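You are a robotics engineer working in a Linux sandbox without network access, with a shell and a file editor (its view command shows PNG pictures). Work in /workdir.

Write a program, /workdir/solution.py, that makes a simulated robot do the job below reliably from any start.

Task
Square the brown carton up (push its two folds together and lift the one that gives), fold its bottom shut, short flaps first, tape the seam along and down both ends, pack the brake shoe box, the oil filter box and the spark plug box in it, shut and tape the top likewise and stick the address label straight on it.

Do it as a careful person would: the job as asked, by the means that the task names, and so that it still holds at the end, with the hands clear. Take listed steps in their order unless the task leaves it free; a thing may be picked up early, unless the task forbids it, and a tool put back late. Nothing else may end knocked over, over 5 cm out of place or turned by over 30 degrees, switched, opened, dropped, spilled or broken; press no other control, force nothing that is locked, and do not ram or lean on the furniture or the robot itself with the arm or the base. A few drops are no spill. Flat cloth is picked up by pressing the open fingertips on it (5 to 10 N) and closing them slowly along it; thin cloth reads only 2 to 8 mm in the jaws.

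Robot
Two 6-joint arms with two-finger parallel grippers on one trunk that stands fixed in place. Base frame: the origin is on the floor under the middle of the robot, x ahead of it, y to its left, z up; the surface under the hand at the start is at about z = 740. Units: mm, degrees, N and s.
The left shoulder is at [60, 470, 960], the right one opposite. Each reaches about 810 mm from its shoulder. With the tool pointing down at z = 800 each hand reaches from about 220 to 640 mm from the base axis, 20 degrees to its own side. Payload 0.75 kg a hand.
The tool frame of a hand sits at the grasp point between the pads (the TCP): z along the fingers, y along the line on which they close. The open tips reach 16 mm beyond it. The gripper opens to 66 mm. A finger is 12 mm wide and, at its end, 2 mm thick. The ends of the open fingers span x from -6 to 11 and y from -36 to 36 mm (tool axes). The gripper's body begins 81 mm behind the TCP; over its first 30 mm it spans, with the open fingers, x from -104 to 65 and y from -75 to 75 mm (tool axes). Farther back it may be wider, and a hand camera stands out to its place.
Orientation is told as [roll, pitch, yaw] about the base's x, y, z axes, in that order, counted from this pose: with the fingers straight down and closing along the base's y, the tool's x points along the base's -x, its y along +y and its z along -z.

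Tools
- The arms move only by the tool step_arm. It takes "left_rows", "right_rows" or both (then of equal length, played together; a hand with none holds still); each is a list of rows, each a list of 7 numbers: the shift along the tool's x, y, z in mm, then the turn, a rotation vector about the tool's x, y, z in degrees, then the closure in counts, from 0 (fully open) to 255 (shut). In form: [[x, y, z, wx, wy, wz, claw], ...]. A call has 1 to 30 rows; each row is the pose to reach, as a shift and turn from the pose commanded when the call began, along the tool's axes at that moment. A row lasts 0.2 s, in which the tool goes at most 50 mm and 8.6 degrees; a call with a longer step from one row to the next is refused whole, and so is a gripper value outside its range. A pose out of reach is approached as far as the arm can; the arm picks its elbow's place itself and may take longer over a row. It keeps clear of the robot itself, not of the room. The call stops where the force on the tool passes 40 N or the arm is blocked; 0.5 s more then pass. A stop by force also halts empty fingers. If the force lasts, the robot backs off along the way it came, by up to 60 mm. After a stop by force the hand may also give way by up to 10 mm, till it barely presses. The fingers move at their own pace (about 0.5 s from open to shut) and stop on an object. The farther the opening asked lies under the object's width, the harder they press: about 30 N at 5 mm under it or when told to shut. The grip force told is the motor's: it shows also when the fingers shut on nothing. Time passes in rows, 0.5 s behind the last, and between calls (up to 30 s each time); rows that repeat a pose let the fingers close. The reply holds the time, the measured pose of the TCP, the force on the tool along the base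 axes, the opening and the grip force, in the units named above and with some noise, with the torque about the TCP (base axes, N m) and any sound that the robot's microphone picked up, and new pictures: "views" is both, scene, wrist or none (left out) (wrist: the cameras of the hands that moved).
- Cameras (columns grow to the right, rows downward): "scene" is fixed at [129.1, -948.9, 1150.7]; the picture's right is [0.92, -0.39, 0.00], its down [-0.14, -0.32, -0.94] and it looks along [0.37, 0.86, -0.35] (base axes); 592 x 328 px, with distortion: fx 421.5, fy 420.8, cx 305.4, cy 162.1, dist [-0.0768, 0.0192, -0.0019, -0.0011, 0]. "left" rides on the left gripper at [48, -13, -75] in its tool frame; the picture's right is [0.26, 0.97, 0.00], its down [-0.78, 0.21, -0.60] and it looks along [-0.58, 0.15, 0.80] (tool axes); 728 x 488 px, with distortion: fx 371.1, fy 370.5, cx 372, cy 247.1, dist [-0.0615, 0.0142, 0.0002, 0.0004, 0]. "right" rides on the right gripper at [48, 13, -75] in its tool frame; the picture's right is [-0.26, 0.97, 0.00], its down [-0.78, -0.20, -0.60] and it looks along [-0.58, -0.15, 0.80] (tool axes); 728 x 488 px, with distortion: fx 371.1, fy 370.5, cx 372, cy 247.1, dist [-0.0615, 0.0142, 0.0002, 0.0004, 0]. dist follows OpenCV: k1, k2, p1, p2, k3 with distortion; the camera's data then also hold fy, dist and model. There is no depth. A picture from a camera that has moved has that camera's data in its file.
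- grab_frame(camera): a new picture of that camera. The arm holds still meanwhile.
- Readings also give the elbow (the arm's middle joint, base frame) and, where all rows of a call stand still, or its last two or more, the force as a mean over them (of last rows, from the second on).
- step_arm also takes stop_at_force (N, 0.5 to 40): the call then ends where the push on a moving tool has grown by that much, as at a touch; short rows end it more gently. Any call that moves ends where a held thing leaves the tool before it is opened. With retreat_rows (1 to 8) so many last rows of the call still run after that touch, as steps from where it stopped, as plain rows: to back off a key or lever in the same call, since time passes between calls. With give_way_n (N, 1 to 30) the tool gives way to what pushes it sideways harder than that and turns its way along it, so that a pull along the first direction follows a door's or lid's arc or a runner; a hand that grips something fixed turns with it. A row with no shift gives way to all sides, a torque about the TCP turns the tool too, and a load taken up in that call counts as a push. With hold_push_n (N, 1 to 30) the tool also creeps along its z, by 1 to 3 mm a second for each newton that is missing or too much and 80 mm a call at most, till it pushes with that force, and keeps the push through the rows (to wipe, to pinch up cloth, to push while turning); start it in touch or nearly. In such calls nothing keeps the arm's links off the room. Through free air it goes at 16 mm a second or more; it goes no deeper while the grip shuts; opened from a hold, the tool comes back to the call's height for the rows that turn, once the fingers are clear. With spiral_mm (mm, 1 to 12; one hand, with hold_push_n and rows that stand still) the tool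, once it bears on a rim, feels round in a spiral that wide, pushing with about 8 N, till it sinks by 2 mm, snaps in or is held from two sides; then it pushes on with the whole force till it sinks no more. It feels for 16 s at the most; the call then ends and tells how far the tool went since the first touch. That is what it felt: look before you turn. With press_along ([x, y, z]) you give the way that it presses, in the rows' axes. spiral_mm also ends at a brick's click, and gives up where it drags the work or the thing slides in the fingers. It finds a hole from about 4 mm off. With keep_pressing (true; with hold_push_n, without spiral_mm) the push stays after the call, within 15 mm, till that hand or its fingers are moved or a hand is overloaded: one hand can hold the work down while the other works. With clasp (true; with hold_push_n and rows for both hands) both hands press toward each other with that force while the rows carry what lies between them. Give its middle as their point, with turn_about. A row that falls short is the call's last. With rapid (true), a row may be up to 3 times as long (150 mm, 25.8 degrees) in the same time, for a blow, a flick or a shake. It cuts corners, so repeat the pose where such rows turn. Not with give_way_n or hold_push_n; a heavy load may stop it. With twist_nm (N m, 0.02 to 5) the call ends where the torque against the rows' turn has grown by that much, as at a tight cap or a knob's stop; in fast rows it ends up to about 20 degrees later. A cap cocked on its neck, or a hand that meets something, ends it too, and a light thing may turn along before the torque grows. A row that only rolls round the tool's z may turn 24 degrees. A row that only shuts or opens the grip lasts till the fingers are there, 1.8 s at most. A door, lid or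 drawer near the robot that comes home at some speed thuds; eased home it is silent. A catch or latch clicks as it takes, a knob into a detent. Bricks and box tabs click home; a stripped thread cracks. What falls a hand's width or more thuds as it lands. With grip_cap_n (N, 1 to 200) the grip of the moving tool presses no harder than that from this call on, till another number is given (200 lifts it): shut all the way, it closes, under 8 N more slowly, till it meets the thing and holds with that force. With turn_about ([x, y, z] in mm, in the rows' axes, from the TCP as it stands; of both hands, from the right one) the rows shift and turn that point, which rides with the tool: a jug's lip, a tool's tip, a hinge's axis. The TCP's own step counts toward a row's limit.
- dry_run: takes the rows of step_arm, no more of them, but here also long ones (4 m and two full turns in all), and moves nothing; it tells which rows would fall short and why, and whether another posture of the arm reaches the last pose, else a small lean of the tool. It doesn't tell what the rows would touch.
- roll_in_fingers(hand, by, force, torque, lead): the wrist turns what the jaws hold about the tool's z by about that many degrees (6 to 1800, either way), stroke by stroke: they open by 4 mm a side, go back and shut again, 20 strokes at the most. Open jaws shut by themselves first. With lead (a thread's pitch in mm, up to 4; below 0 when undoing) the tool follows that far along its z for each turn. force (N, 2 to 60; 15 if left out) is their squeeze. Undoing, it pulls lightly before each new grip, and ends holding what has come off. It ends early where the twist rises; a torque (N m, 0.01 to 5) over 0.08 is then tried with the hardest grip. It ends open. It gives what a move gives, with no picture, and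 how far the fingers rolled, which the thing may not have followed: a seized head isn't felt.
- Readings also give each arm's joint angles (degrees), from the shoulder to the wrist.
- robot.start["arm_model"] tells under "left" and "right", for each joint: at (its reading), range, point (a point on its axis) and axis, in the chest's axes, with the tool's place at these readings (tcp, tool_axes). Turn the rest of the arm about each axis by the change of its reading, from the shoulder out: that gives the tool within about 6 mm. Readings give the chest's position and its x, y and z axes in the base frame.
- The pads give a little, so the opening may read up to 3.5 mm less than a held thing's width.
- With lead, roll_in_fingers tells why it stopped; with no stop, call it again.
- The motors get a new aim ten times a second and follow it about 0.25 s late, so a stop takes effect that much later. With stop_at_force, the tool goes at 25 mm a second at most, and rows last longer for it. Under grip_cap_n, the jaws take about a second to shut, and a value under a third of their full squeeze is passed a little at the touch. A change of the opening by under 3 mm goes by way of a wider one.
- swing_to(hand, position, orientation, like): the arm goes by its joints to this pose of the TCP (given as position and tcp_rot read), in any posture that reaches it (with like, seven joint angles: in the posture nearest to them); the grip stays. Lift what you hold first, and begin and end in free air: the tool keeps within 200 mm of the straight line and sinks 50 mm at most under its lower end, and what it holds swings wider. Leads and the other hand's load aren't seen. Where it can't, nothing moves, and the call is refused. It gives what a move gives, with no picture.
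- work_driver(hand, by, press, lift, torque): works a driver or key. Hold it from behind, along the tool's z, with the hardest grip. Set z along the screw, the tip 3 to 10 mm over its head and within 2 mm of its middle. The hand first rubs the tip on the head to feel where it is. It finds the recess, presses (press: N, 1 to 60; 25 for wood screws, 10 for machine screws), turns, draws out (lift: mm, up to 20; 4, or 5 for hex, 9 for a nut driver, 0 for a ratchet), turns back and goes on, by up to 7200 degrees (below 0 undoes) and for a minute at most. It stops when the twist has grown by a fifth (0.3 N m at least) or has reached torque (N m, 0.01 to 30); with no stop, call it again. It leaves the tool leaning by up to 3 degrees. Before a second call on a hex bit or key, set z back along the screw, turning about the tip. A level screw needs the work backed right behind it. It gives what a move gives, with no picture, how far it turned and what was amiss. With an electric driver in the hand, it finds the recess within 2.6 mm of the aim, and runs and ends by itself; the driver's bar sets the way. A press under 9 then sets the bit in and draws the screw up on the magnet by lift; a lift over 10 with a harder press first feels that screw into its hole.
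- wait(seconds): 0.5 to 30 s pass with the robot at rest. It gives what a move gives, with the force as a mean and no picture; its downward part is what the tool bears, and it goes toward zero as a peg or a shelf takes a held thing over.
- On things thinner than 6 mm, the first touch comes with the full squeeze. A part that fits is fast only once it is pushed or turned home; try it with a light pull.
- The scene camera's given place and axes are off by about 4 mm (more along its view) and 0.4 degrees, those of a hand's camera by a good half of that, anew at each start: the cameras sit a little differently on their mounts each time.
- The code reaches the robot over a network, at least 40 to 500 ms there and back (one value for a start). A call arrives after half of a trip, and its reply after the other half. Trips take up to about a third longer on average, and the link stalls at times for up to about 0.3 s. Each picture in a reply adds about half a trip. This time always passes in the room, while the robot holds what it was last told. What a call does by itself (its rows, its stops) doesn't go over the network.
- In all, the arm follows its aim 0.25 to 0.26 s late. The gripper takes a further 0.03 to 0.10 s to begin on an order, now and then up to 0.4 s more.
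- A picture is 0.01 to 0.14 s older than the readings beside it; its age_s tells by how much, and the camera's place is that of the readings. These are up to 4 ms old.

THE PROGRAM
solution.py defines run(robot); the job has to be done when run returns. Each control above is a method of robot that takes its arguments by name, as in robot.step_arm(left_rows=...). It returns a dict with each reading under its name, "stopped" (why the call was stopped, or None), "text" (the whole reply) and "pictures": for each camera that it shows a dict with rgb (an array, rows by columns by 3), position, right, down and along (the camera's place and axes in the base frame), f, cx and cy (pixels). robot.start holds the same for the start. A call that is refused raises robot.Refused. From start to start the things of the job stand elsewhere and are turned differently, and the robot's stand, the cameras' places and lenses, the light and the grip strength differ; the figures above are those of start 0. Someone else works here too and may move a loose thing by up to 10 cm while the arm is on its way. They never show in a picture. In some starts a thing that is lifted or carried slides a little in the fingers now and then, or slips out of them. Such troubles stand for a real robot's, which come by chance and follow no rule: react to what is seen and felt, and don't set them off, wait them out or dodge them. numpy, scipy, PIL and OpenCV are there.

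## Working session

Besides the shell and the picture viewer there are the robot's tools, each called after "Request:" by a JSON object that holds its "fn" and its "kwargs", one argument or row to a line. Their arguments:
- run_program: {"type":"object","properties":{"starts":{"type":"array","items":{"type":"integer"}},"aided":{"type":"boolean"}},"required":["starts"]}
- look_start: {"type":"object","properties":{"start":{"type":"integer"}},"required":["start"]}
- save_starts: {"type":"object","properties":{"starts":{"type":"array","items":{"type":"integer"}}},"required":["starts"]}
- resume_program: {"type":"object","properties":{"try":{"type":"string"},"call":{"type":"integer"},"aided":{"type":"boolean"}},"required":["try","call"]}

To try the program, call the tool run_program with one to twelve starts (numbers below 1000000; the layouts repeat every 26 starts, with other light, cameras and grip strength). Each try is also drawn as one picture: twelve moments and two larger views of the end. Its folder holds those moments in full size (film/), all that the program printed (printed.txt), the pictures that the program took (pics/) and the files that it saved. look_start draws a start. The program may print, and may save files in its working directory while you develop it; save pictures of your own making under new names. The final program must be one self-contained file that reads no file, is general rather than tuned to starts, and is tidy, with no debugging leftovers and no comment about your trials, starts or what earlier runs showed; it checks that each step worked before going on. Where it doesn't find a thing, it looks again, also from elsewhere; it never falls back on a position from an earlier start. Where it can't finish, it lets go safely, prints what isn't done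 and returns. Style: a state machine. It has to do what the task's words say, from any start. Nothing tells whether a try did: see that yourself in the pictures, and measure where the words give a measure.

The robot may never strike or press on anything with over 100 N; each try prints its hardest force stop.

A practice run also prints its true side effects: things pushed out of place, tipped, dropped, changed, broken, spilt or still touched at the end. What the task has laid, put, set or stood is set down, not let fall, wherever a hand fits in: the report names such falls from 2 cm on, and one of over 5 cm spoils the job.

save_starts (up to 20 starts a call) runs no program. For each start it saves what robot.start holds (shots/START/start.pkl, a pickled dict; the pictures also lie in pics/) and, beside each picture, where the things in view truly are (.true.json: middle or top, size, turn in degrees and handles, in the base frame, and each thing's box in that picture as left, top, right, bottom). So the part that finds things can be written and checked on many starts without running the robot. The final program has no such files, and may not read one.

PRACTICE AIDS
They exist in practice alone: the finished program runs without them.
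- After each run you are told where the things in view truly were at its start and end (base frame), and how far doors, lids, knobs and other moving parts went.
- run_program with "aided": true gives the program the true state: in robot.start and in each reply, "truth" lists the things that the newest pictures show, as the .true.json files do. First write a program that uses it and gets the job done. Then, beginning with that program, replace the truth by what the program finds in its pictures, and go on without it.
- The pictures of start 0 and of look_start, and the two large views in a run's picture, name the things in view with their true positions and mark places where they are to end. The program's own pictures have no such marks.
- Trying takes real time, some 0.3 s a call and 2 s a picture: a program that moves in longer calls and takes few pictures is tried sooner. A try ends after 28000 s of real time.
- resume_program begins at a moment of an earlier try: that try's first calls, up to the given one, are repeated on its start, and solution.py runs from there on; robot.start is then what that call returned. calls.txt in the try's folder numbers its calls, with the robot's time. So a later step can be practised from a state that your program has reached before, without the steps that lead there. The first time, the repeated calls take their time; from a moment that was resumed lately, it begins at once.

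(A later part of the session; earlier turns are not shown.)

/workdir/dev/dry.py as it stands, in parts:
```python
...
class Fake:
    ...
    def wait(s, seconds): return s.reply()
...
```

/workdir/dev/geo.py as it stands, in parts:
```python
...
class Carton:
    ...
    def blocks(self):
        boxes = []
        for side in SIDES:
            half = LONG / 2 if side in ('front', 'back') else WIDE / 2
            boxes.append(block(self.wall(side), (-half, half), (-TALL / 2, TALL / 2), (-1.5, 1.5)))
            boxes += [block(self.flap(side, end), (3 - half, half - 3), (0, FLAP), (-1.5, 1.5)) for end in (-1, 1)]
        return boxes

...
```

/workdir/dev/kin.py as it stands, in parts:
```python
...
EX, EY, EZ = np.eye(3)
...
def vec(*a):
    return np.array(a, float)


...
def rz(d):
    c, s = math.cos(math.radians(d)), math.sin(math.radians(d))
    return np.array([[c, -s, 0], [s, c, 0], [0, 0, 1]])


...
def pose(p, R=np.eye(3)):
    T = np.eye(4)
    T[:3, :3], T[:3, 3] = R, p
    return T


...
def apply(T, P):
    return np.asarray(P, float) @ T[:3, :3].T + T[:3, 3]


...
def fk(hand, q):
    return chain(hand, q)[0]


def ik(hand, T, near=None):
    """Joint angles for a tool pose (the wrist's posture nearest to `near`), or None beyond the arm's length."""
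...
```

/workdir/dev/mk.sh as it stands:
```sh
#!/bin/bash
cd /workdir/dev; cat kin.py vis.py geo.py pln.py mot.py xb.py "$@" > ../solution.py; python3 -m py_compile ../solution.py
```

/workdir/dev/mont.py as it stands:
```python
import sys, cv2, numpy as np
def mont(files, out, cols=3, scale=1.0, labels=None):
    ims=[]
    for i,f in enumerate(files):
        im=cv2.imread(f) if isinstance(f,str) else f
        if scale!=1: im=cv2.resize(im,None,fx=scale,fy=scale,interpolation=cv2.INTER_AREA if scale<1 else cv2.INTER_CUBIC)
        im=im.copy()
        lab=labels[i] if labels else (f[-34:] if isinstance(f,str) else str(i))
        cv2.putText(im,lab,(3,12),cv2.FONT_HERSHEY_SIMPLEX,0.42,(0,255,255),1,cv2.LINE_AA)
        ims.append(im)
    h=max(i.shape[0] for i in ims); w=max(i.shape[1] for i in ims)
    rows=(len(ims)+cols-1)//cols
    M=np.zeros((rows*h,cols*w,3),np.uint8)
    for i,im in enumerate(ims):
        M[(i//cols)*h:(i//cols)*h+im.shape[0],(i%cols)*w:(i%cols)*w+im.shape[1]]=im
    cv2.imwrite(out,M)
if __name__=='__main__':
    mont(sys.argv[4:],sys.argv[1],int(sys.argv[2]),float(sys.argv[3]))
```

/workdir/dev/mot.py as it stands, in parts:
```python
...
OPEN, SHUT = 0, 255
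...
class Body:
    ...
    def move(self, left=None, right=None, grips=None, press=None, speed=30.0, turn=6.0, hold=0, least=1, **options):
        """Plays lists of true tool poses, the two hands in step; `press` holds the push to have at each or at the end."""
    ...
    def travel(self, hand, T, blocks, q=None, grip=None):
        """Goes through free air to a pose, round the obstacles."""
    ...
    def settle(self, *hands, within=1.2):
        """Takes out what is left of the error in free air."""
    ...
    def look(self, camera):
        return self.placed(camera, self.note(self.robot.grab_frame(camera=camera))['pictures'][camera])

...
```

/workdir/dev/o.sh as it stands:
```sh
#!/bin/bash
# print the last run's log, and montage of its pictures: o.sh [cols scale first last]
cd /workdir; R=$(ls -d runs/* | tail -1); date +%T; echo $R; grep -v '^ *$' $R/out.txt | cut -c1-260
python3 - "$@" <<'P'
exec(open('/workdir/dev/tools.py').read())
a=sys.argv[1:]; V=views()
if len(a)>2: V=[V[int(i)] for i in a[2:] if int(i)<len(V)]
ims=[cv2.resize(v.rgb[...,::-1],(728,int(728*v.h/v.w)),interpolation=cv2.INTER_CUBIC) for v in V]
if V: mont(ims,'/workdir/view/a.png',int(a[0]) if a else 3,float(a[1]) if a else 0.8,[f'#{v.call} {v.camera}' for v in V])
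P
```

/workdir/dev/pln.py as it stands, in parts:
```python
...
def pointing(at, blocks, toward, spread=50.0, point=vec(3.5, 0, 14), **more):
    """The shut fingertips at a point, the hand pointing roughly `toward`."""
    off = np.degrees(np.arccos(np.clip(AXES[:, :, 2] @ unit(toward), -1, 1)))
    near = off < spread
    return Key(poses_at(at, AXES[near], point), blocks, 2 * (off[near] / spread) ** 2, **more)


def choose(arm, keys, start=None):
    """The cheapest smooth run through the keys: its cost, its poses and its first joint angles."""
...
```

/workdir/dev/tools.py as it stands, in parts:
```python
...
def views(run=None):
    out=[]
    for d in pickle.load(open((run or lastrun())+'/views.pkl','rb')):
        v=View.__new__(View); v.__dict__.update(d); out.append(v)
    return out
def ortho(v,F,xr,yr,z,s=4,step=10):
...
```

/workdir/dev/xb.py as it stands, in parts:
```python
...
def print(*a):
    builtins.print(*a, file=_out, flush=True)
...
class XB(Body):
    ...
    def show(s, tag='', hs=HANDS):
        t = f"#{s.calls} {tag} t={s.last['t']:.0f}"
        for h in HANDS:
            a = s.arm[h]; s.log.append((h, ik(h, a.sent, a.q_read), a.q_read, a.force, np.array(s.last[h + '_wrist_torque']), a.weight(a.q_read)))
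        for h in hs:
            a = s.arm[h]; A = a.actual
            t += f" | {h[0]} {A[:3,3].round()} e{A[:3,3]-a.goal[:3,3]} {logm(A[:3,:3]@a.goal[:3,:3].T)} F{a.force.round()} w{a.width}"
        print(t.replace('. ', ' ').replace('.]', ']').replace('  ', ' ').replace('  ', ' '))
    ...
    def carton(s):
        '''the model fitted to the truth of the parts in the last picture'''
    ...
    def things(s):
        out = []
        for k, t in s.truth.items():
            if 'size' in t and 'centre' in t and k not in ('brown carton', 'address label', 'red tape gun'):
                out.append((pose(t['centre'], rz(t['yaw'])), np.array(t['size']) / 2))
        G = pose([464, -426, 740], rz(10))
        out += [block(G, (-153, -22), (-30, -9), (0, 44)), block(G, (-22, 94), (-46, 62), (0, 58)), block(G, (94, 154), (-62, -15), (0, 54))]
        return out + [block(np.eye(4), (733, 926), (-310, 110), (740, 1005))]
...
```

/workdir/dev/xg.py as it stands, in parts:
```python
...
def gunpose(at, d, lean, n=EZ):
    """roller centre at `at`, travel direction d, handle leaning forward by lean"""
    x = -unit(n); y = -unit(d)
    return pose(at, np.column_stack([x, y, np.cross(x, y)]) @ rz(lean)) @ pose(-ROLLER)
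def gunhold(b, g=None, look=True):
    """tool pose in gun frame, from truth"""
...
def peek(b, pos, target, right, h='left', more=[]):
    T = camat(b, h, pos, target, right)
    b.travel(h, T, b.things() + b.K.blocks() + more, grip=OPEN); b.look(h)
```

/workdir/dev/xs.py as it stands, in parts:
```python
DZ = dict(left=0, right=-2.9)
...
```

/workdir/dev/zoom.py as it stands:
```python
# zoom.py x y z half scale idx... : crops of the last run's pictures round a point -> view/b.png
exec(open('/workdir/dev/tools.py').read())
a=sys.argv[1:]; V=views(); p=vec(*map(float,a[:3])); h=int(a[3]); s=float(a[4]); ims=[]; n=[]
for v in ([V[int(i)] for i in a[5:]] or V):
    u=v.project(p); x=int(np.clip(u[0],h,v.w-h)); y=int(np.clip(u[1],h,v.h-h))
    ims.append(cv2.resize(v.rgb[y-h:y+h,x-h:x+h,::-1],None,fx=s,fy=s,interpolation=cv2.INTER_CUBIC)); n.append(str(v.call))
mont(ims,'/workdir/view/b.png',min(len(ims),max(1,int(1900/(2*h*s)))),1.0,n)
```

```bash
cd /workdir; dev/o.sh 3 0.8; python3 dev/zoom.py 380 -220 920 55 4 3 4 5 6
```

```text
08:18:01
runs/039_start11
#153 120 -40 56 t=261 | r [ 281 -366 1043] e[1.8 0.8 1.1] [-0.4 -0.4 0.8] F[ 6 1 -2] w22.4
     bB=89 fB=88 lB=90 rB=90 rW=89 carton[388, -76, 866] y-125 t90
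     gun beta 81 play -5.7 tcp [-103.7  -14.4   33.4] roller in K [126.6   3.6  -0.4]
#155 120 -42 46 t=264 | r [ 299 -342 1070] e[ 1.8 -0.9 1.5] [-0.2 -0.7 0 ] F[-5 -2 -7] w22.4
     bB=90 fB=88 lB=90 rB=90 rW=89 carton[388, -76, 866] y-125 t90
     gun beta 80 play -5.8 tcp [-103.2  -13.4   34. ] roller in K [130.5   3.4   4.3]
#157 120 -44 38 t=267 | r [ 316 -319 1088] e[ 1.9 -1 3 ] [ 0.1 -1.1 0 ] F[-4 -2 -9] w22.4
     gun beta 80 play -6.1 tcp [-103.5  -13.8   34. ] roller in K [130.6   1.8   6.6]
#159 120 -45 30 t=270 | r [ 335 -295 1102] e[ 2.7 -2.1 3.2] [-0.3 -0.8 -0.2] F[-5 -4 -7] w22.4
     gun beta 80 play -5.6 tcp [-103.1  -13.7   33.3] roller in K [133.1   0.7   7.6]
#161 122 -46 22 t=273 | r [ 352 -272 1113] e[ 2.3 -3.6 5.4] [-0.2 -1.5 -0.3] F[-8 -7 -6] w22.4
     bB=90 fB=88 lB=90 rB=90 rW=89 carton[391, -74, 866] y-125 t90
     gun beta 81 play -5.9 tcp [-102.4  -14.    31.9] roller in K [136.5  -3.4   8.3]
#163 150 -46 22 t=276 | r [ 335 -288 1114] e[1 3.1 5.9] [ 0.3 -1.1 0.2] F[ 6 4 -1] w22.6
     gun beta 81 play -5.9 tcp [-103.   -13.6   32.2] roller in K [159.4  -3.4  -0.2]
TXT heard: snap
#165 180 -46 22 t=278 | r [ 319 -314 1111] e[2.7 1.5 3.3] [ 0.2 -1 0.2] F[6 3 0] w22.6
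     gun beta 81 play -6.1 tcp [-103.5  -14.7   33. ] roller in K [189.8  -0.4   1.2]
```

View /workdir/view/b.png

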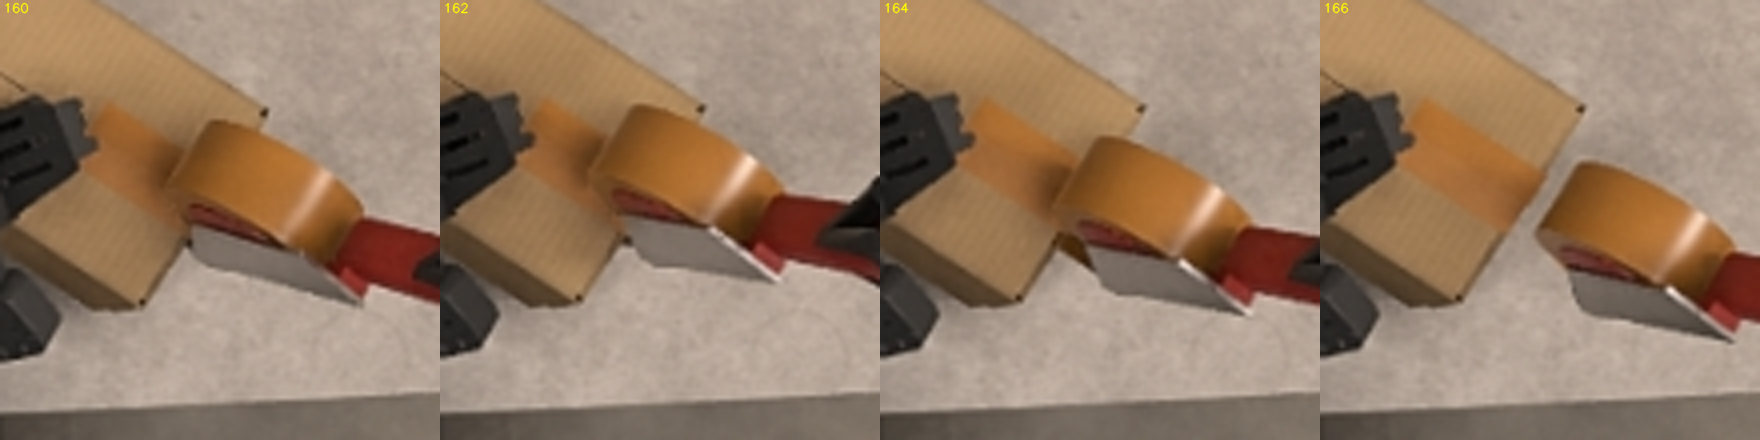

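```bash
cd /workdir/dev
cat > e_a.py <<'E'
def exp(b):
    K = b.carton(); H = b.v['H']
    X = K.T[:3, 0]; top = K.T[2, 3] + 52.3; c = K.T[:3, 3]; N = np.cross(EZ, X)
    def at(x, z, lean): return pose([0, 0, DZ['right']]) @ gunpose(vec(*(K.T[:3, 3] + x * X)[:2], top + z), X, lean) @ H
    s = np.sign(b.right.goal[:3, 0] @ N); print('side', s)
    b.move(right=pose(s * 130 * N) @ at(150, -60, 50), speed=10, turn=3); b.look('right')
    b.move(left=b.left.goal @ pose([0, 0, -50]), press=dict(left=0 * EX), speed=8); b.wait(3); b.look(); b.carton(); b.look('right')
E
python3 ck.py 39 166; ./mk.sh ck_state.py xs.py xc.py xf.py xg.py e_a.py && python3 dry.py 11
```

```text
/workdir/runs/039_start11
DRY: ok
```

Request:
{"fn": "resume_program", "kwargs": {
  "try": "039_start11",
  "call": 166,
  "aided": true
}}

```text
start 11: the program ran to its end; ended at 291 s after 6 calls; force stops 0; side effects: pk gun is still touched; picture: runs/040_start11/film.png
truly, at the start (base frame, mm): brown carton middle [440.0, -25.0, 742.0], turned -90.0 degrees; brake shoe box middle [375.0, 225.0, 757.0], turned 0.0 degrees; brown carton inside top [395.0, -25.0, 818.0], turned -90.0 degrees; oil filter box middle [446.0, 360.0, 760.0], turned 148.0 degrees; spark plug box middle [341.0, 160.0, 752.0], turned 167.0 degrees; address label middle [545.0, 220.0, 815.0], turned -90.0 degrees; brown carton front bottom flap middle [351.0, -25.0, 742.0], turned to 0.0 degrees (shut 90.0, open 0.0); brown carton back bottom flap middle [351.0, -175.0, 751.0], turned to 0.0 degrees (shut 90.0, open 0.0); brown carton left bottom flap middle [355.0, 10.0, 748.0], turned to 0.0 degrees (shut 90.0, open 0.0); brown carton back wall middle [440.0, -175.0, 751.0], turned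 to 178.0 degrees (shut 90.0, open 0.0); brown carton left wall middle [440.0, 10.0, 748.0], turned to 2.0 degrees (shut 90.0, open 0.0); label feeder middle [571.0, 220.0, 777.0], turned -90.0 degrees; brown carton front top flap middle [529.0, -25.0, 742.0], turned to 0.0 degrees (shut 90.0, open 0.0); brown carton left top flap middle [525.0, 10.0, 748.0], turned to 0.0 degrees (shut 90.0, open 0.0); brown carton back top flap middle [529.0, -175.0, 751.0], turned to 0.0 degrees (shut 90.0, open 0.0); red tape gun middle [464.0, -426.0, 769.0], turned 10.0 degrees
truly, at the end (base frame, mm): brown carton middle [384.0, -56.0, 866.0], turned -126.0 degrees; brake shoe box middle [373.0, 231.0, 757.0], turned 2.0 degrees; brown carton inside top [446.0, -101.0, 911.0], turned -126.0 degrees; oil filter box middle [446.0, 360.0, 760.0], turned 148.0 degrees; spark plug box middle [341.0, 160.0, 752.0], turned 167.0 degrees; address label middle [545.0, 220.0, 815.0], turned -90.0 degrees; brown carton front bottom flap middle [415.0, -78.0, 918.0], turned to 88.4 degrees (shut 90.0, open 0.0); brown carton back bottom flap middle [476.0, -125.0, 917.0], turned to 89.5 degrees (shut 90.0, open 0.0); brown carton left bottom flap middle [488.0, -42.0, 913.0], turned to 89.7 degrees (shut 90.0, open 0.0); brown carton right bottom flap middle [402.0, -162.0, 913.0], turned to 89.7 degrees (shut 90.0, open 0.0); red tape gun middle [219.0, -230.0, 976.0], turned 54.0 degrees; brown carton back wall middle [507.0, -148.0, 866.0], turned to 90.8 degrees (shut 90.0, open 0.0); brown carton front top flap middle [385.0, -57.0, 778.0], turned to 2.1 degrees (shut 90.0, open 0.0); brown carton right top flap middle [379.0, -192.0, 782.0], turned to -0.0 degrees (shut 90.0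, open 0.0); label feeder middle [571.0, 220.0, 777.0], turned -90.0 degrees; leaflet middle [829.0, -100.0, 873.0], turned -90.0 degrees
truly, parts that move: brown carton front bottom flap turns from 90 (shut) to 0 (open) degrees: 0 at the start, 0 to 88.5 on the way, 88.4 at the end; brown carton back bottom flap turns from 90 (shut) to 0 (open) degrees: 0 at the start, 0 to 89.5 on the way, 89.5 at the end; brown carton left bottom flap turns from 90 (shut) to 0 (open) degrees: 0 at the start, 0 to 89.7 on the way, 89.7 at the end; brown carton back wall turns from 90 (shut) to 0 (open) degrees: 178 at the start, 90.8 to 178 on the way, 90.8 at the end; brown carton left wall turns from 90 (shut) to 0 (open) degrees: 2 at the start, 2 to 2 on the way, 2 at the end; brown carton front top flap turns from 90 (shut) to 0 (open) degrees: 0 at the start, 0 to 2.1 on the way, 2.1 at the end; brown carton left top flap turns from 90 (shut) to 0 (open) degrees: 0 at the start, 0 to 0 on the way, 0 at the end; brown carton back top flap turns from 90 (shut) to 0 (open) degrees: 0 at the start, 0 to 0 on the way, 0 at the end
```

```bash
cd /workdir; dev/o.sh 3 0.85
```

```text
08:20:23
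runs/040_start11
     K [ 452.9 -119.6  866.3] X [-58. -81.   0.] Y [  -0.   -0. -100.] res 0.6
side -1.0
     bB=90 fB=88 lB=90 rB=90 carton[391, -74, 866] y-125 t90
     bB=90 fB=88 fT=2 lB=90 rB=90 carton[384, -56, 866] y-126 t90
     K [ 445.3 -101.9  866.3] X [-59. -81.   0.] Y [  -0.   -0. -100.] res 0.7
```

View /workdir/view/a.png

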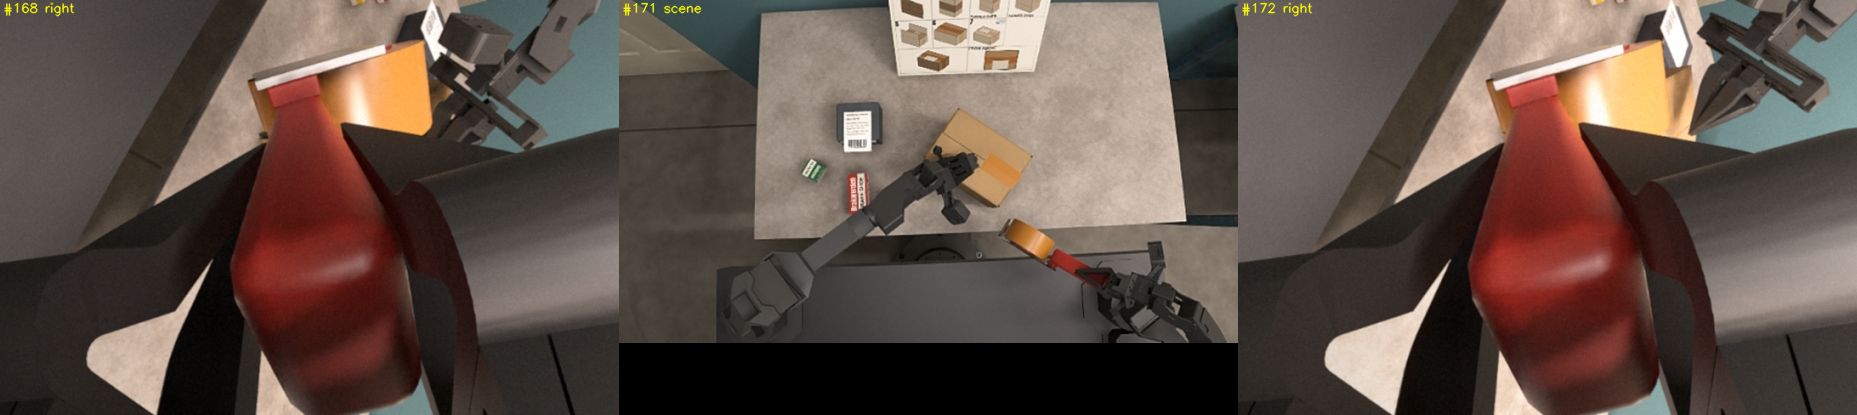

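```bash
cd /workdir/dev
cat > e_a.py <<'E'
def exp(b):
    K = b.K; H = b.v['H']
    X = K.T[:3, 0]; top = K.T[2, 3] + 52.3; c = K.T[:3, 3]; N = np.cross(EZ, X)
    b.move(right=pose([120, -160, 120]) @ b.right.goal, speed=15)
    peek(b, c + 190 * X - 170 * N + 110 * EZ, c + 110 * X + 20 * EZ, X)
E
python3 ck.py 40 172; ./mk.sh ck_state.py xs.py xc.py xf.py xg.py e_a.py && python3 dry.py 11
```

```text
/workdir/runs/040_start11
DRY: ok
```

Request:
{"fn": "resume_program", "kwargs": {
  "try": "040_start11",
  "call": 172,
  "aided": true
}}

```text
start 11: the program ran to its end; ended at 301 s after 3 calls; force stops 0; side effects: pk gun is still touched; picture: runs/041_start11/film.png
truly, at the start (base frame, mm): brown carton middle [440.0, -25.0, 742.0], turned -90.0 degrees; brake shoe box middle [375.0, 225.0, 757.0], turned 0.0 degrees; brown carton inside top [395.0, -25.0, 818.0], turned -90.0 degrees; oil filter box middle [446.0, 360.0, 760.0], turned 148.0 degrees; spark plug box middle [341.0, 160.0, 752.0], turned 167.0 degrees; address label middle [545.0, 220.0, 815.0], turned -90.0 degrees; brown carton front bottom flap middle [351.0, -25.0, 742.0], turned to 0.0 degrees (shut 90.0, open 0.0); brown carton back bottom flap middle [351.0, -175.0, 751.0], turned to 0.0 degrees (shut 90.0, open 0.0); brown carton left bottom flap middle [355.0, 10.0, 748.0], turned to 0.0 degrees (shut 90.0, open 0.0); brown carton back wall middle [440.0, -175.0, 751.0], turned to 178.0 degrees (shut 90.0, open 0.0); brown carton left wall middle [440.0, 10.0, 748.0], turned to 2.0 degrees (shut 90.0, open 0.0); label feeder middle [571.0, 220.0, 777.0], turned -90.0 degrees; brown carton front top flap middle [529.0, -25.0, 742.0], turned to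 0.0 degrees (shut 90.0, open 0.0); brown carton left top flap middle [525.0, 10.0, 748.0], turned to 0.0 degrees (shut 90.0, open 0.0); brown carton back top flap middle [529.0, -175.0, 751.0], turned to 0.0 degrees (shut 90.0, open 0.0); red tape gun middle [464.0, -426.0, 769.0], turned 10.0 degrees
truly, at the end (base frame, mm): brown carton middle [384.0, -56.0, 866.0], turned -126.0 degrees; brake shoe box middle [373.0, 231.0, 757.0], turned 2.0 degrees; brown carton inside top [446.0, -101.0, 911.0], turned -126.0 degrees; oil filter box middle [446.0, 360.0, 760.0], turned 148.0 degrees; spark plug box middle [341.0, 160.0, 752.0], turned 167.0 degrees; address label middle [545.0, 220.0, 815.0], turned -90.0 degrees; red tape gun middle [337.0, -387.0, 1102.0], turned 55.0 degrees; brown carton right wall middle [379.0, -192.0, 866.0], turned to 89.2 degrees (shut 90.0, open 0.0); brown carton right bottom flap middle [402.0, -162.0, 913.0], turned to 89.7 degrees (shut 90.0, open 0.0); brown carton front bottom flap middle [415.0, -78.0, 918.0], turned to 88.4 degrees (shut 90.0, open 0.0); brown carton right top flap middle [379.0, -192.0, 782.0], turned to -0.0 degrees (shut 90.0, open 0.0); brown carton back bottom flap middle [476.0, -125.0, 917.0], turned to 89.5 degrees (shut 90.0, open 0.0); brown carton front top flap middle [385.0, -57.0, 778.0], turned to 2.1 degrees (shut 90.0, open 0.0); brown carton back wall middle [507.0, -148.0, 866.0], turned to 90.8 degrees (shut 90.0, open 0.0); brown carton left bottom flap middle [488.0, -42.0, 913.0], turned to 89.7 degrees (shut 90.0, open 0.0); brown carton back top flap middle [507.0, -148.0, 778.0], turned to -0.3 degrees (shut 90.0, open 0.0)
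truly, parts that move: brown carton front bottom flap turns from 90 (shut) to 0 (open) degrees: 0 at the start, 0 to 88.4 on the way, 88.4 at the end; brown carton back bottom flap turns from 90 (shut) to 0 (open) degrees: 0 at the start, 0 to 89.5 on the way, 89.5 at the end; brown carton left bottom flap turns from 90 (shut) to 0 (open) degrees: 0 at the start, 0 to 89.7 on the way, 89.7 at the end; brown carton back wall turns from 90 (shut) to 0 (open) degrees: 178 at the start, 90.8 to 178 on the way, 90.8 at the end; brown carton left wall turns from 90 (shut) to 0 (open) degrees: 2 at the start, 2 to 2 on the way, 2 at the end; brown carton front top flap turns from 90 (shut) to 0 (open) degrees: 0 at the start, 0 to 2.1 on the way, 2.1 at the end; brown carton left top flap turns from 90 (shut) to 0 (open) degrees: 0 at the start, 0 to 0 on the way, 0 at the end; brown carton back top flap turns from 90 (shut) to 0 (open) degrees: 0 at the start, -0.3 to 0 on the way, -0.3 at the end
```

```bash
cd /workdir; dev/o.sh 1 1.4
```

```text
08:21:50
runs/041_start11
     bB=90 fB=88 fT=2 lB=90 rB=90 rW=89 carton[384, -56, 866] y-126 t90
```

View /workdir/view/a.png

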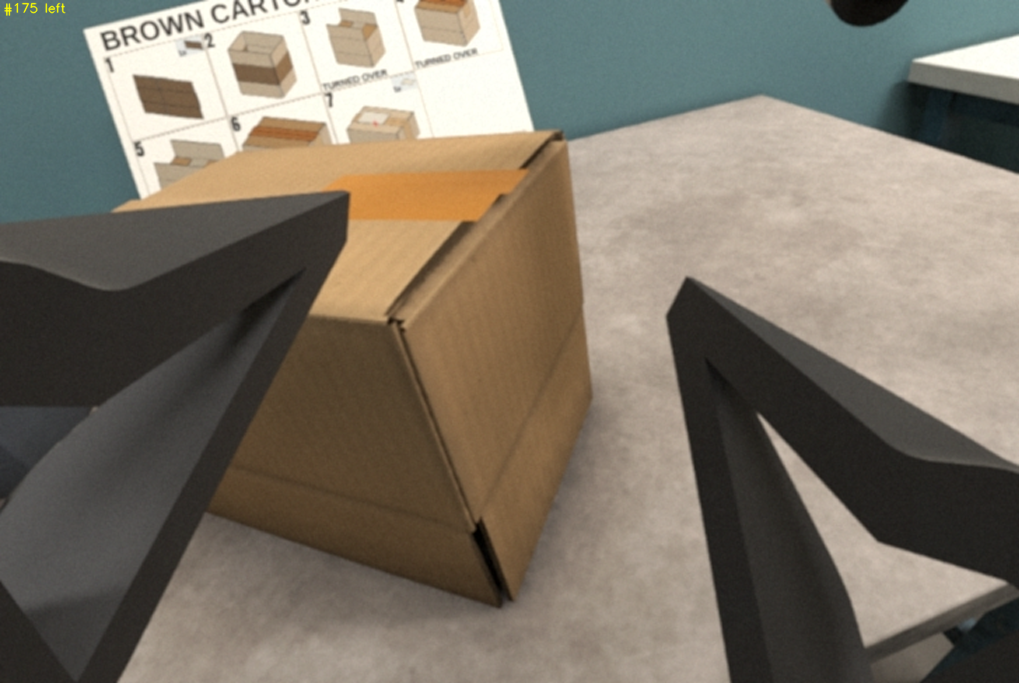

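```bash
cd /workdir
python3 - <<'P'
exec(open('dev/tools.py').read())
ims=[];n=[]
for r,idx,c,yaw in (('036',(3,4,5,6,7),(449.8,-122.2),-125.5),('034',(0,1,2,3,5),(462.9,-112.6),-126),('037',(2,3,4,5,6),(449.5,-121.5),-125.5)):
    V=views(glob.glob(f'runs/{r}*')[0]); F=pose([*c,0],rz(yaw))
    for i in idx:
        ims.append(ortho(V[i],F,(0,130),(-55,55),919,s=2.9,step=20)); n.append(f'{r} {V[i].call}')
mont(ims,'view/b.png',5,1.0,n)
P
```

```text
(no output)
```

View /workdir/view/b.png

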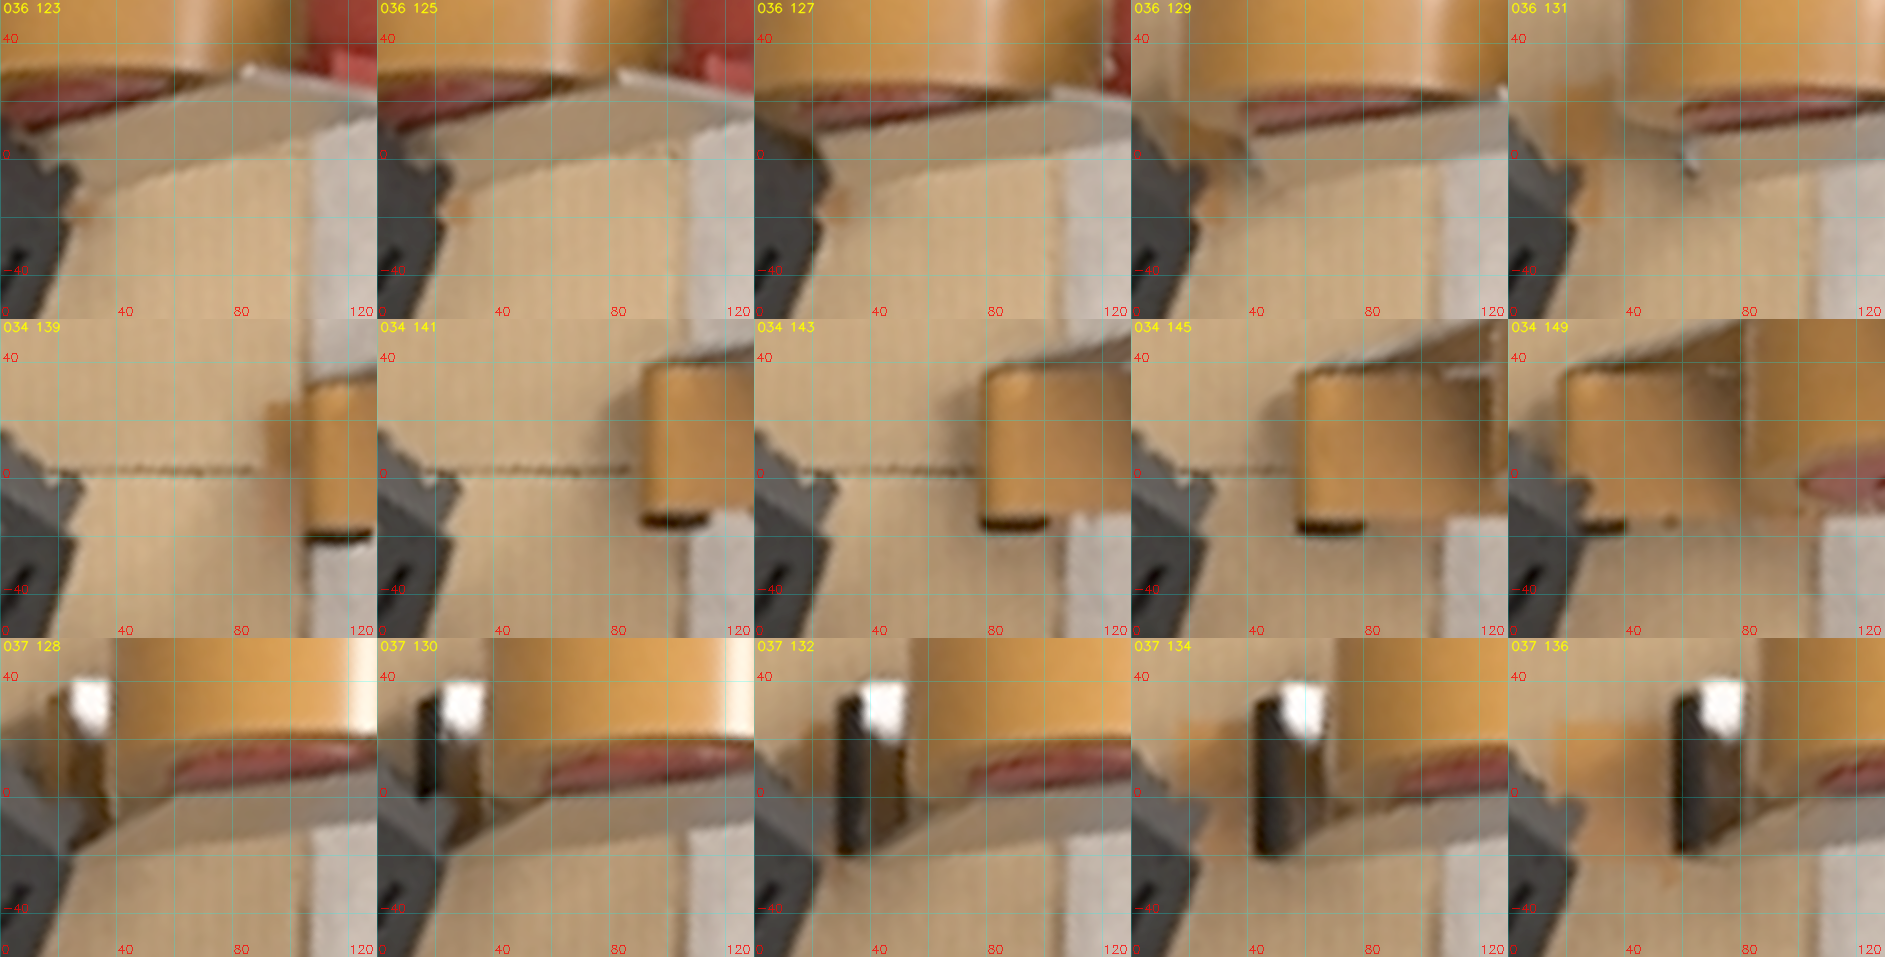

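```bash
cd /workdir/dev
cat >> xg.py <<'E'
def put_tip(b, h, p, n, f, toward=None, more=[], spread=60):
    K = b.K; W = b.things() + K.blocks() + more; dz = vec(0, 0, DZ[h]); toward = -n if toward is None else toward
    cost, P, q = choose(b.arm[h], [pointing(p + dz + 25 * n, W, toward, spread, touch=False), pointing(p + dz + n, W, toward, spread)])
    b.travel(h, P[0], W, q=q, grip=SHUT); b.settle(h); b.move(**{h: P[1]}, speed=5)
    if f: b.move(press={h: -f * n})
    return P
def lift_tip(b, h, P):
    b.move(press={h: 0 * EX}); b.move(**{h: P[0]}, speed=8)
E
cat > e_a.py <<'E'
def exp(b):
    K = b.carton(); H = b.v['H']
    X = K.T[:3, 0]; top = K.T[2, 3] + 52.3; c = K.T[:3, 3]; N = np.cross(EZ, X)
    def at(x, z, lean): return pose([0, 0, DZ['right']]) @ gunpose(vec(*(K.T[:3, 3] + x * X)[:2], top + z), X, lean) @ H
    def rep(t): b.show(t, ['right']); b.look(); return gunhold(b, look=False)
    P = put_tip(b, 'left', c - 112 * X - 50 * N - 10 * EZ, -X, 0)
    X = -X; T0 = b.right.goal; T1 = at(-170, -20, -25)
    q0 = b.right.q; q1 = ik('right', T1, vec(0, -20, 100, 0, 90, -100)); print(q0, q1)
    b.move(right=at(-190, 60, 0) @ pose([0, 0, 0], rz(0)) if 0 else [fk('right', q0 + (q1 - q0) * s + vec(0, -10, -15, 0, 0, 0) * math.sin(math.pi * s)) for s in np.linspace(0, 1, 20)[1:]])
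    b.move(right=at(-150, -45, -25), speed=6); b.settle('right'); H = rep('before'); b.v['H'] = H
    b.move(right=at(-125, -42, -25), speed=4); rep('touch')
    for x, z in ((-110, -38), (-90, -33), (-90, -15), (-90, 3), (-110, 3), (-150, 3)):
        b.move(right=at(x, z, -25), speed=4); rep(f'{x} {z}')
    b.carton(); lift_tip(b, 'left', P); X = -X
    peek(b, c + 150 * X - 200 * N + 110 * EZ, c + 110 * X + 20 * EZ, X)
E
python3 ck.py 41 175; ./mk.sh ck_state.py xs.py xc.py xf.py xg.py e_a.py && python3 dry.py 11; grep '^\[' /tmp/dry/out.txt
```

```text
/workdir/runs/041_start11
DRY: ok
[-38.4 -27.2 111.7  52.  105.3   2.6] [  31.7  -39.8  120.3   -0.3   74.1 -110.1]
```

```bash
cd /workdir/dev; python3 - <<'P'
exec(open('kin.py').read()); np.set_printoptions(suppress=True,precision=0)
q0=vec(-38.4,-27.2,111.7,52,105.3,2.6); q1=vec(31.7,-39.8,120.3,-0.3,74.1,-110.1)
for s in np.linspace(0,1,9): print(apply(fk('right',q0+(q1-q0)*s+vec(0,-10,-15,0,0,0)*math.sin(math.pi*s)),(0,-30,240)))
P
```

```text
[ 354. -301.  989.]
[ 365. -313.  992.]
[ 379. -320. 1013.]
[ 391. -320. 1039.]
[ 399. -314. 1054.]
[ 402. -303. 1047.]
[ 399. -290. 1013.]
[ 387. -278.  958.]
[ 365. -272.  893.]
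```

Request:
{"fn": "resume_program", "kwargs": {
  "try": "041_start11",
  "call": 175,
  "aided": true
}}

```text
start 11: the program ran to its end; ended at 359 s after 29 calls; force stops 1, the hardest at 53 N; side effects: pk gun is still touched; picture: runs/042_start11/film.png
truly, at the start (base frame, mm): brown carton middle [440.0, -25.0, 742.0], turned -90.0 degrees; brake shoe box middle [375.0, 225.0, 757.0], turned 0.0 degrees; brown carton inside top [395.0, -25.0, 818.0], turned -90.0 degrees; oil filter box middle [446.0, 360.0, 760.0], turned 148.0 degrees; spark plug box middle [341.0, 160.0, 752.0], turned 167.0 degrees; address label middle [545.0, 220.0, 815.0], turned -90.0 degrees; brown carton front bottom flap middle [351.0, -25.0, 742.0], turned to 0.0 degrees (shut 90.0, open 0.0); brown carton back bottom flap middle [351.0, -175.0, 751.0], turned to 0.0 degrees (shut 90.0, open 0.0); brown carton left bottom flap middle [355.0, 10.0, 748.0], turned to 0.0 degrees (shut 90.0, open 0.0); brown carton back wall middle [440.0, -175.0, 751.0], turned to 178.0 degrees (shut 90.0, open 0.0); brown carton left wall middle [440.0, 10.0, 748.0], turned to 2.0 degrees (shut 90.0, open 0.0); label feeder middle [571.0, 220.0, 777.0], turned -90.0 degrees; brown carton front top flap middle [529.0, -25.0, 742.0], turned to 0.0 degrees (shut 90.0, open 0.0); brown carton left top flap middle [525.0, 10.0, 748.0], turned to 0.0 degrees (shut 90.0, open 0.0); brown carton back top flap middle [529.0, -175.0, 751.0], turned to 0.0 degrees (shut 90.0, open 0.0); red tape gun middle [464.0, -426.0, 769.0], turned 10.0 degrees
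truly, at the end (base frame, mm): brown carton middle [421.0, -17.0, 866.0], turned -126.0 degrees; brake shoe box middle [373.0, 231.0, 757.0], turned 2.0 degrees; brown carton inside top [483.0, -63.0, 911.0], turned -126.0 degrees; oil filter box middle [446.0, 360.0, 760.0], turned 148.0 degrees; spark plug box middle [341.0, 160.0, 752.0], turned 167.0 degrees; address label middle [545.0, 220.0, 815.0], turned -90.0 degrees; red tape gun middle [295.0, -305.0, 1025.0], turned 55.0 degrees; brown carton right wall middle [416.0, -153.0, 866.0], turned to 89.5 degrees (shut 90.0, open 0.0); brown carton right bottom flap middle [439.0, -122.0, 913.0], turned to 90.0 degrees (shut 90.0, open 0.0); brown carton front bottom flap middle [452.0, -40.0, 917.0], turned to 90.3 degrees (shut 90.0, open 0.0); brown carton right top flap middle [416.0, -153.0, 782.0], turned to -0.0 degrees (shut 90.0, open 0.0); brown carton back bottom flap middle [513.0, -87.0, 918.0], turned to 89.2 degrees (shut 90.0, open 0.0); brown carton front top flap middle [420.0, -16.0, 778.0], turned to -1.4 degrees (shut 90.0, open 0.0); brown carton left bottom flap middle [526.0, -4.0, 913.0], turned to 90.0 degrees (shut 90.0, open 0.0); brown carton back wall middle [544.0, -109.0, 866.0], turned to 90.5 degrees (shut 90.0, open 0.0)
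truly, parts that move: brown carton front bottom flap turns from 90 (shut) to 0 (open) degrees: 0 at the start, 0 to 90.3 on the way, 90.3 at the end; brown carton back bottom flap turns from 90 (shut) to 0 (open) degrees: 0 at the start, 0 to 89.5 on the way, 89.2 at the end; brown carton left bottom flap turns from 90 (shut) to 0 (open) degrees: 0 at the start, 0 to 90.1 on the way, 90 at the end; brown carton back wall turns from 90 (shut) to 0 (open) degrees: 178 at the start, 90.5 to 178 on the way, 90.5 at the end; brown carton left wall turns from 90 (shut) to 0 (open) degrees: 2 at the start, 2 to 2 on the way, 2 at the end; brown carton front top flap turns from 90 (shut) to 0 (open) degrees: 0 at the start, -4.2 to 2.1 on the way, -1.4 at the end; brown carton left top flap turns from 90 (shut) to 0 (open) degrees: 0 at the start, 0 to 0 on the way, 0 at the end; brown carton back top flap turns from 90 (shut) to 0 (open) degrees: 0 at the start, 0 to 0 on the way, 0 at the end
```

```bash
cd /workdir; dev/o.sh 2 1.0 -2 -1
```

```text
08:25:36
runs/042_start11
     K [ 445.3 -101.9  866.2] X [-59. -81.   0.] Y [  -0.   -0. -100.] res 0.7
STOPPED stopped in row 2 (left hand): the force on the tool passed its limit at 53 N (the readings are from after the stop); the commanded pose is now the measured one
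[-38.4 -27.2 111.7  52.  105.3   2.6] [  31.7  -39.8  120.3   -0.3   74.1 -110.1]
#184 before t=328 | r [ 272 -330 1073] e[-0.8 0.7 0.1] [-0.1 0.2 0.3] F[ 0 2 -2] w21.8
     bB=89 fB=90 fT=-4 lB=90 rB=90 rW=89 carton[424, -17, 866] y-129 t90
     gun beta 107 play 0.1 tcp [-103.9  -22.8   15.1] roller in K [171.4  -9.6  90.8]
#186 touch t=331 | r [ 308 -315 1085] e[1.1 0.2 0 ] [0.1 0.2 0.3] F[-6 1 -8] w21.8
     gun beta 106 play 0.2 tcp [-104.5  -20.5   14.7] roller in K [122.7  -7.7  -3.4]
#188 -110 -38 t=333 | r [ 317 -305 1088] e[ 0.9 -1.9 -1.5] [-0.3 0.1 -0.2] F[-6 -3 -8] w21.8
     gun beta 107 play 1.0 tcp [-104.4  -20.3   14.8] roller in K [112.7  -8.    1.4]
#190 -90 -33 t=336 | r [ 329 -288 1094] e[ 2 -1.1 -0.5] [-0.3 -0 -0.3] F[-6 -3 -8] w21.8
     gun beta 106 play 1.0 tcp [-104.4  -20.2   14.9] roller in K [ 91.3 -14.    2. ]
#192 -90 -15 t=338 | r [ 329 -288 1111] e[ 1.4 -1 -1.2] [-0.4 0 -0.1] F[-6 -3 -9] w21.8
     gun beta 107 play 0.1 tcp [-103.6  -21.2   15.1] roller in K [ 89.8 -33.5   2. ]
#194 -90 3 t=340 | r [ 330 -287 1128] e[ 2 -0.7 -2 ] [-0.3 -0.1 -0.3] F[ -6 -3 -10] w21.8
     gun beta 107 play 0.2 tcp [-104.1  -20.6   15. ] roller in K [ 88.4 -50.5   2.4]
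#196 -110 3 t=342 | r [ 316 -302 1129] e[ 0.6 0.6 -1.6] [0.3 0.3 0.1] F[ 8 3 -0] w21.8
     gun beta 107 play -0.0 tcp [-104.5  -21.4   14.5] roller in K [107.1 -51.4  -1.7]
#198 -150 3 t=345 | r [ 293 -334 1130] e[ 1.3 1.4 -0.3] [0.1 0.1 0.5] F[ 6 2 -1] w21.8
     gun beta 107 play -0.1 tcp [-104.9  -21.1   14.2] roller in K [145.7 -52.3  -2.5]
     K [483.9 -65.6 866.1] X [-62. -78.   0.] Y [  -0.   -0. -100.] res 0.7
     bB=89 fB=90 lB=90 rB=90 rW=90 carton[421, -17, 866] y-126 t90
```

View /workdir/view/a.png

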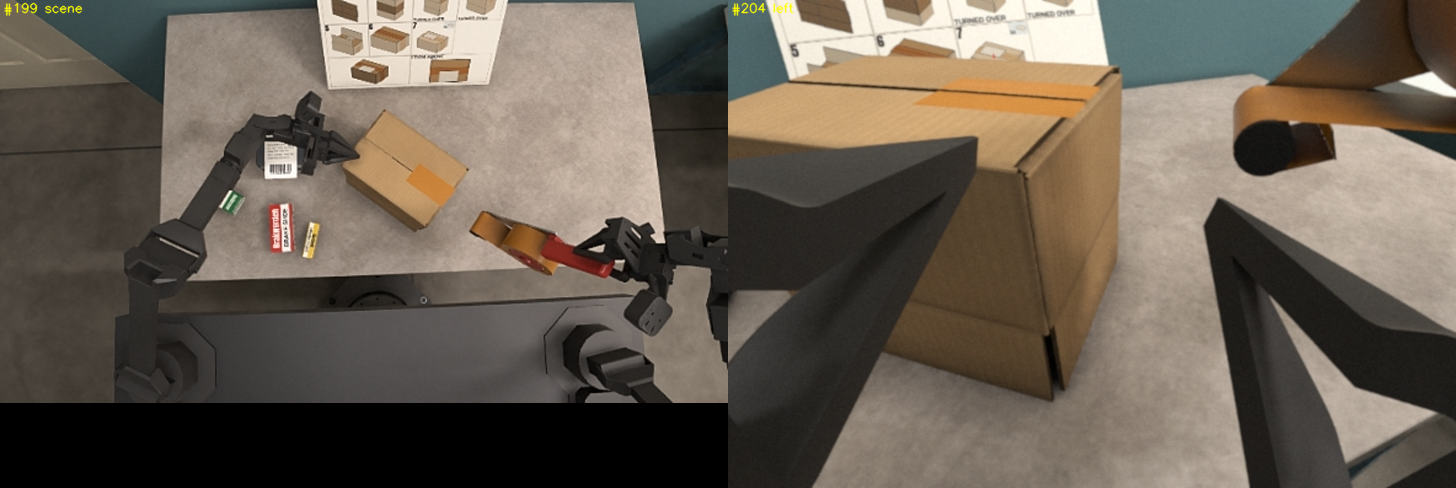

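```bash
cd /workdir; sed -n 176,184p runs/042_start11/calls.txt; python3 - <<'P'
import pickle,numpy as np
np.set_printoptions(suppress=True,precision=0,linewidth=200)
S=pickle.load(open('runs/042_start11/states.pkl','rb'))
for c in range(175,184):
    if c in S:
        s=pickle.loads(S[c]); a=s['arms']['left']; print(c,a['q'],a['q_read'],a['goal'][:3,3],a['read'][:3,3],a['force'])
P
python3 - <<'P'
import cv2,glob,numpy as np
f=sorted(glob.glob('/workdir/runs/042_start11/film/*'));print(f)
P
```

```text
176 305.4 s step_arm
177 309.6 s step_arm
178 310.8 s step_arm
179 314.8 s step_arm
180 319.5 s step_arm
181 324.0 s step_arm
182 326.0 s step_arm
183 327.0 s step_arm
184 328.0 s step_arm
175 [-88.  66.  43.  92.  73.  97.] [-88.  65.  41.  92.  72.  95.] [ 268. -166.  923.] [ 274. -168.  939.] [1. 8. 3.]
176 [-58.  42.  48.   1.  78.  89.] [-57.  41.  48.   1.  77.  87.] [379. -23. 947.] [383. -25. 965.] [ 6. -9. -0.]
177 [-26.  58.  59. -74.  76.  76.] [-25.  54.  57. -79.  77.  73.] [492.  49. 863.] [515.  50. 935.] [-8.  8. 26.]
178 [-25.  54.  57. -79.  77.  76.] [-25.  54.  57. -80.  77.  74.] [512.  49. 932.] [515.  50. 936.] [-0. -0.  1.]
179 [-29.  57.  60. -76.  74.  76.] [-25.  53.  59. -80.  74.  73.] [478.  30. 863.] [518.  48. 935.] [-7. 12. 26.]
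180 [-29.  57.  60. -76.  74.  76.] [-25.  53.  59. -80.  74.  73.] [478.  30. 863.] [518.  48. 935.] [-3. 11. 27.]
181 [-29.  57.  60. -76.  74.  76.] [-25.  53.  58. -80.  74.  73.] [478.  30. 863.] [518.  47. 934.] [-3. 11. 27.]
182 [-29.  57.  60. -76.  74.  76.] [-25.  53.  58. -80.  74.  73.] [478.  30. 863.] [518.  47. 934.] [-1. 10. 28.]
183 [-29.  57.  60. -76.  74.  76.] [-25.  53.  58. -80.  74.  73.] [478.  30. 863.] [518.  47. 934.] [-2. 10. 27.]
['/workdir/runs/042_start11/film/00_290s.png', '/workdir/runs/042_start11/film/01_305s.png', '/workdir/runs/042_start11/film/02_324s.png', '/workdir/runs/042_start11/film/03_328s.png', '/workdir/runs/042_start11/film/04_331s.png', '/workdir/runs/042_start11/film/05_333s.png', '/workdir/runs/042_start11/film/06_336s.png', '/workdir/runs/042_start11/film/07_338s.png', '/workdir/runs/042_start11/film/08_340s.png', '/workdir/runs/042_start11/film/09_342s.png', '/workdir/runs/042_start11/film/10_346s.png', '/workdir/runs/042_start11/film/11_359s.png']
```

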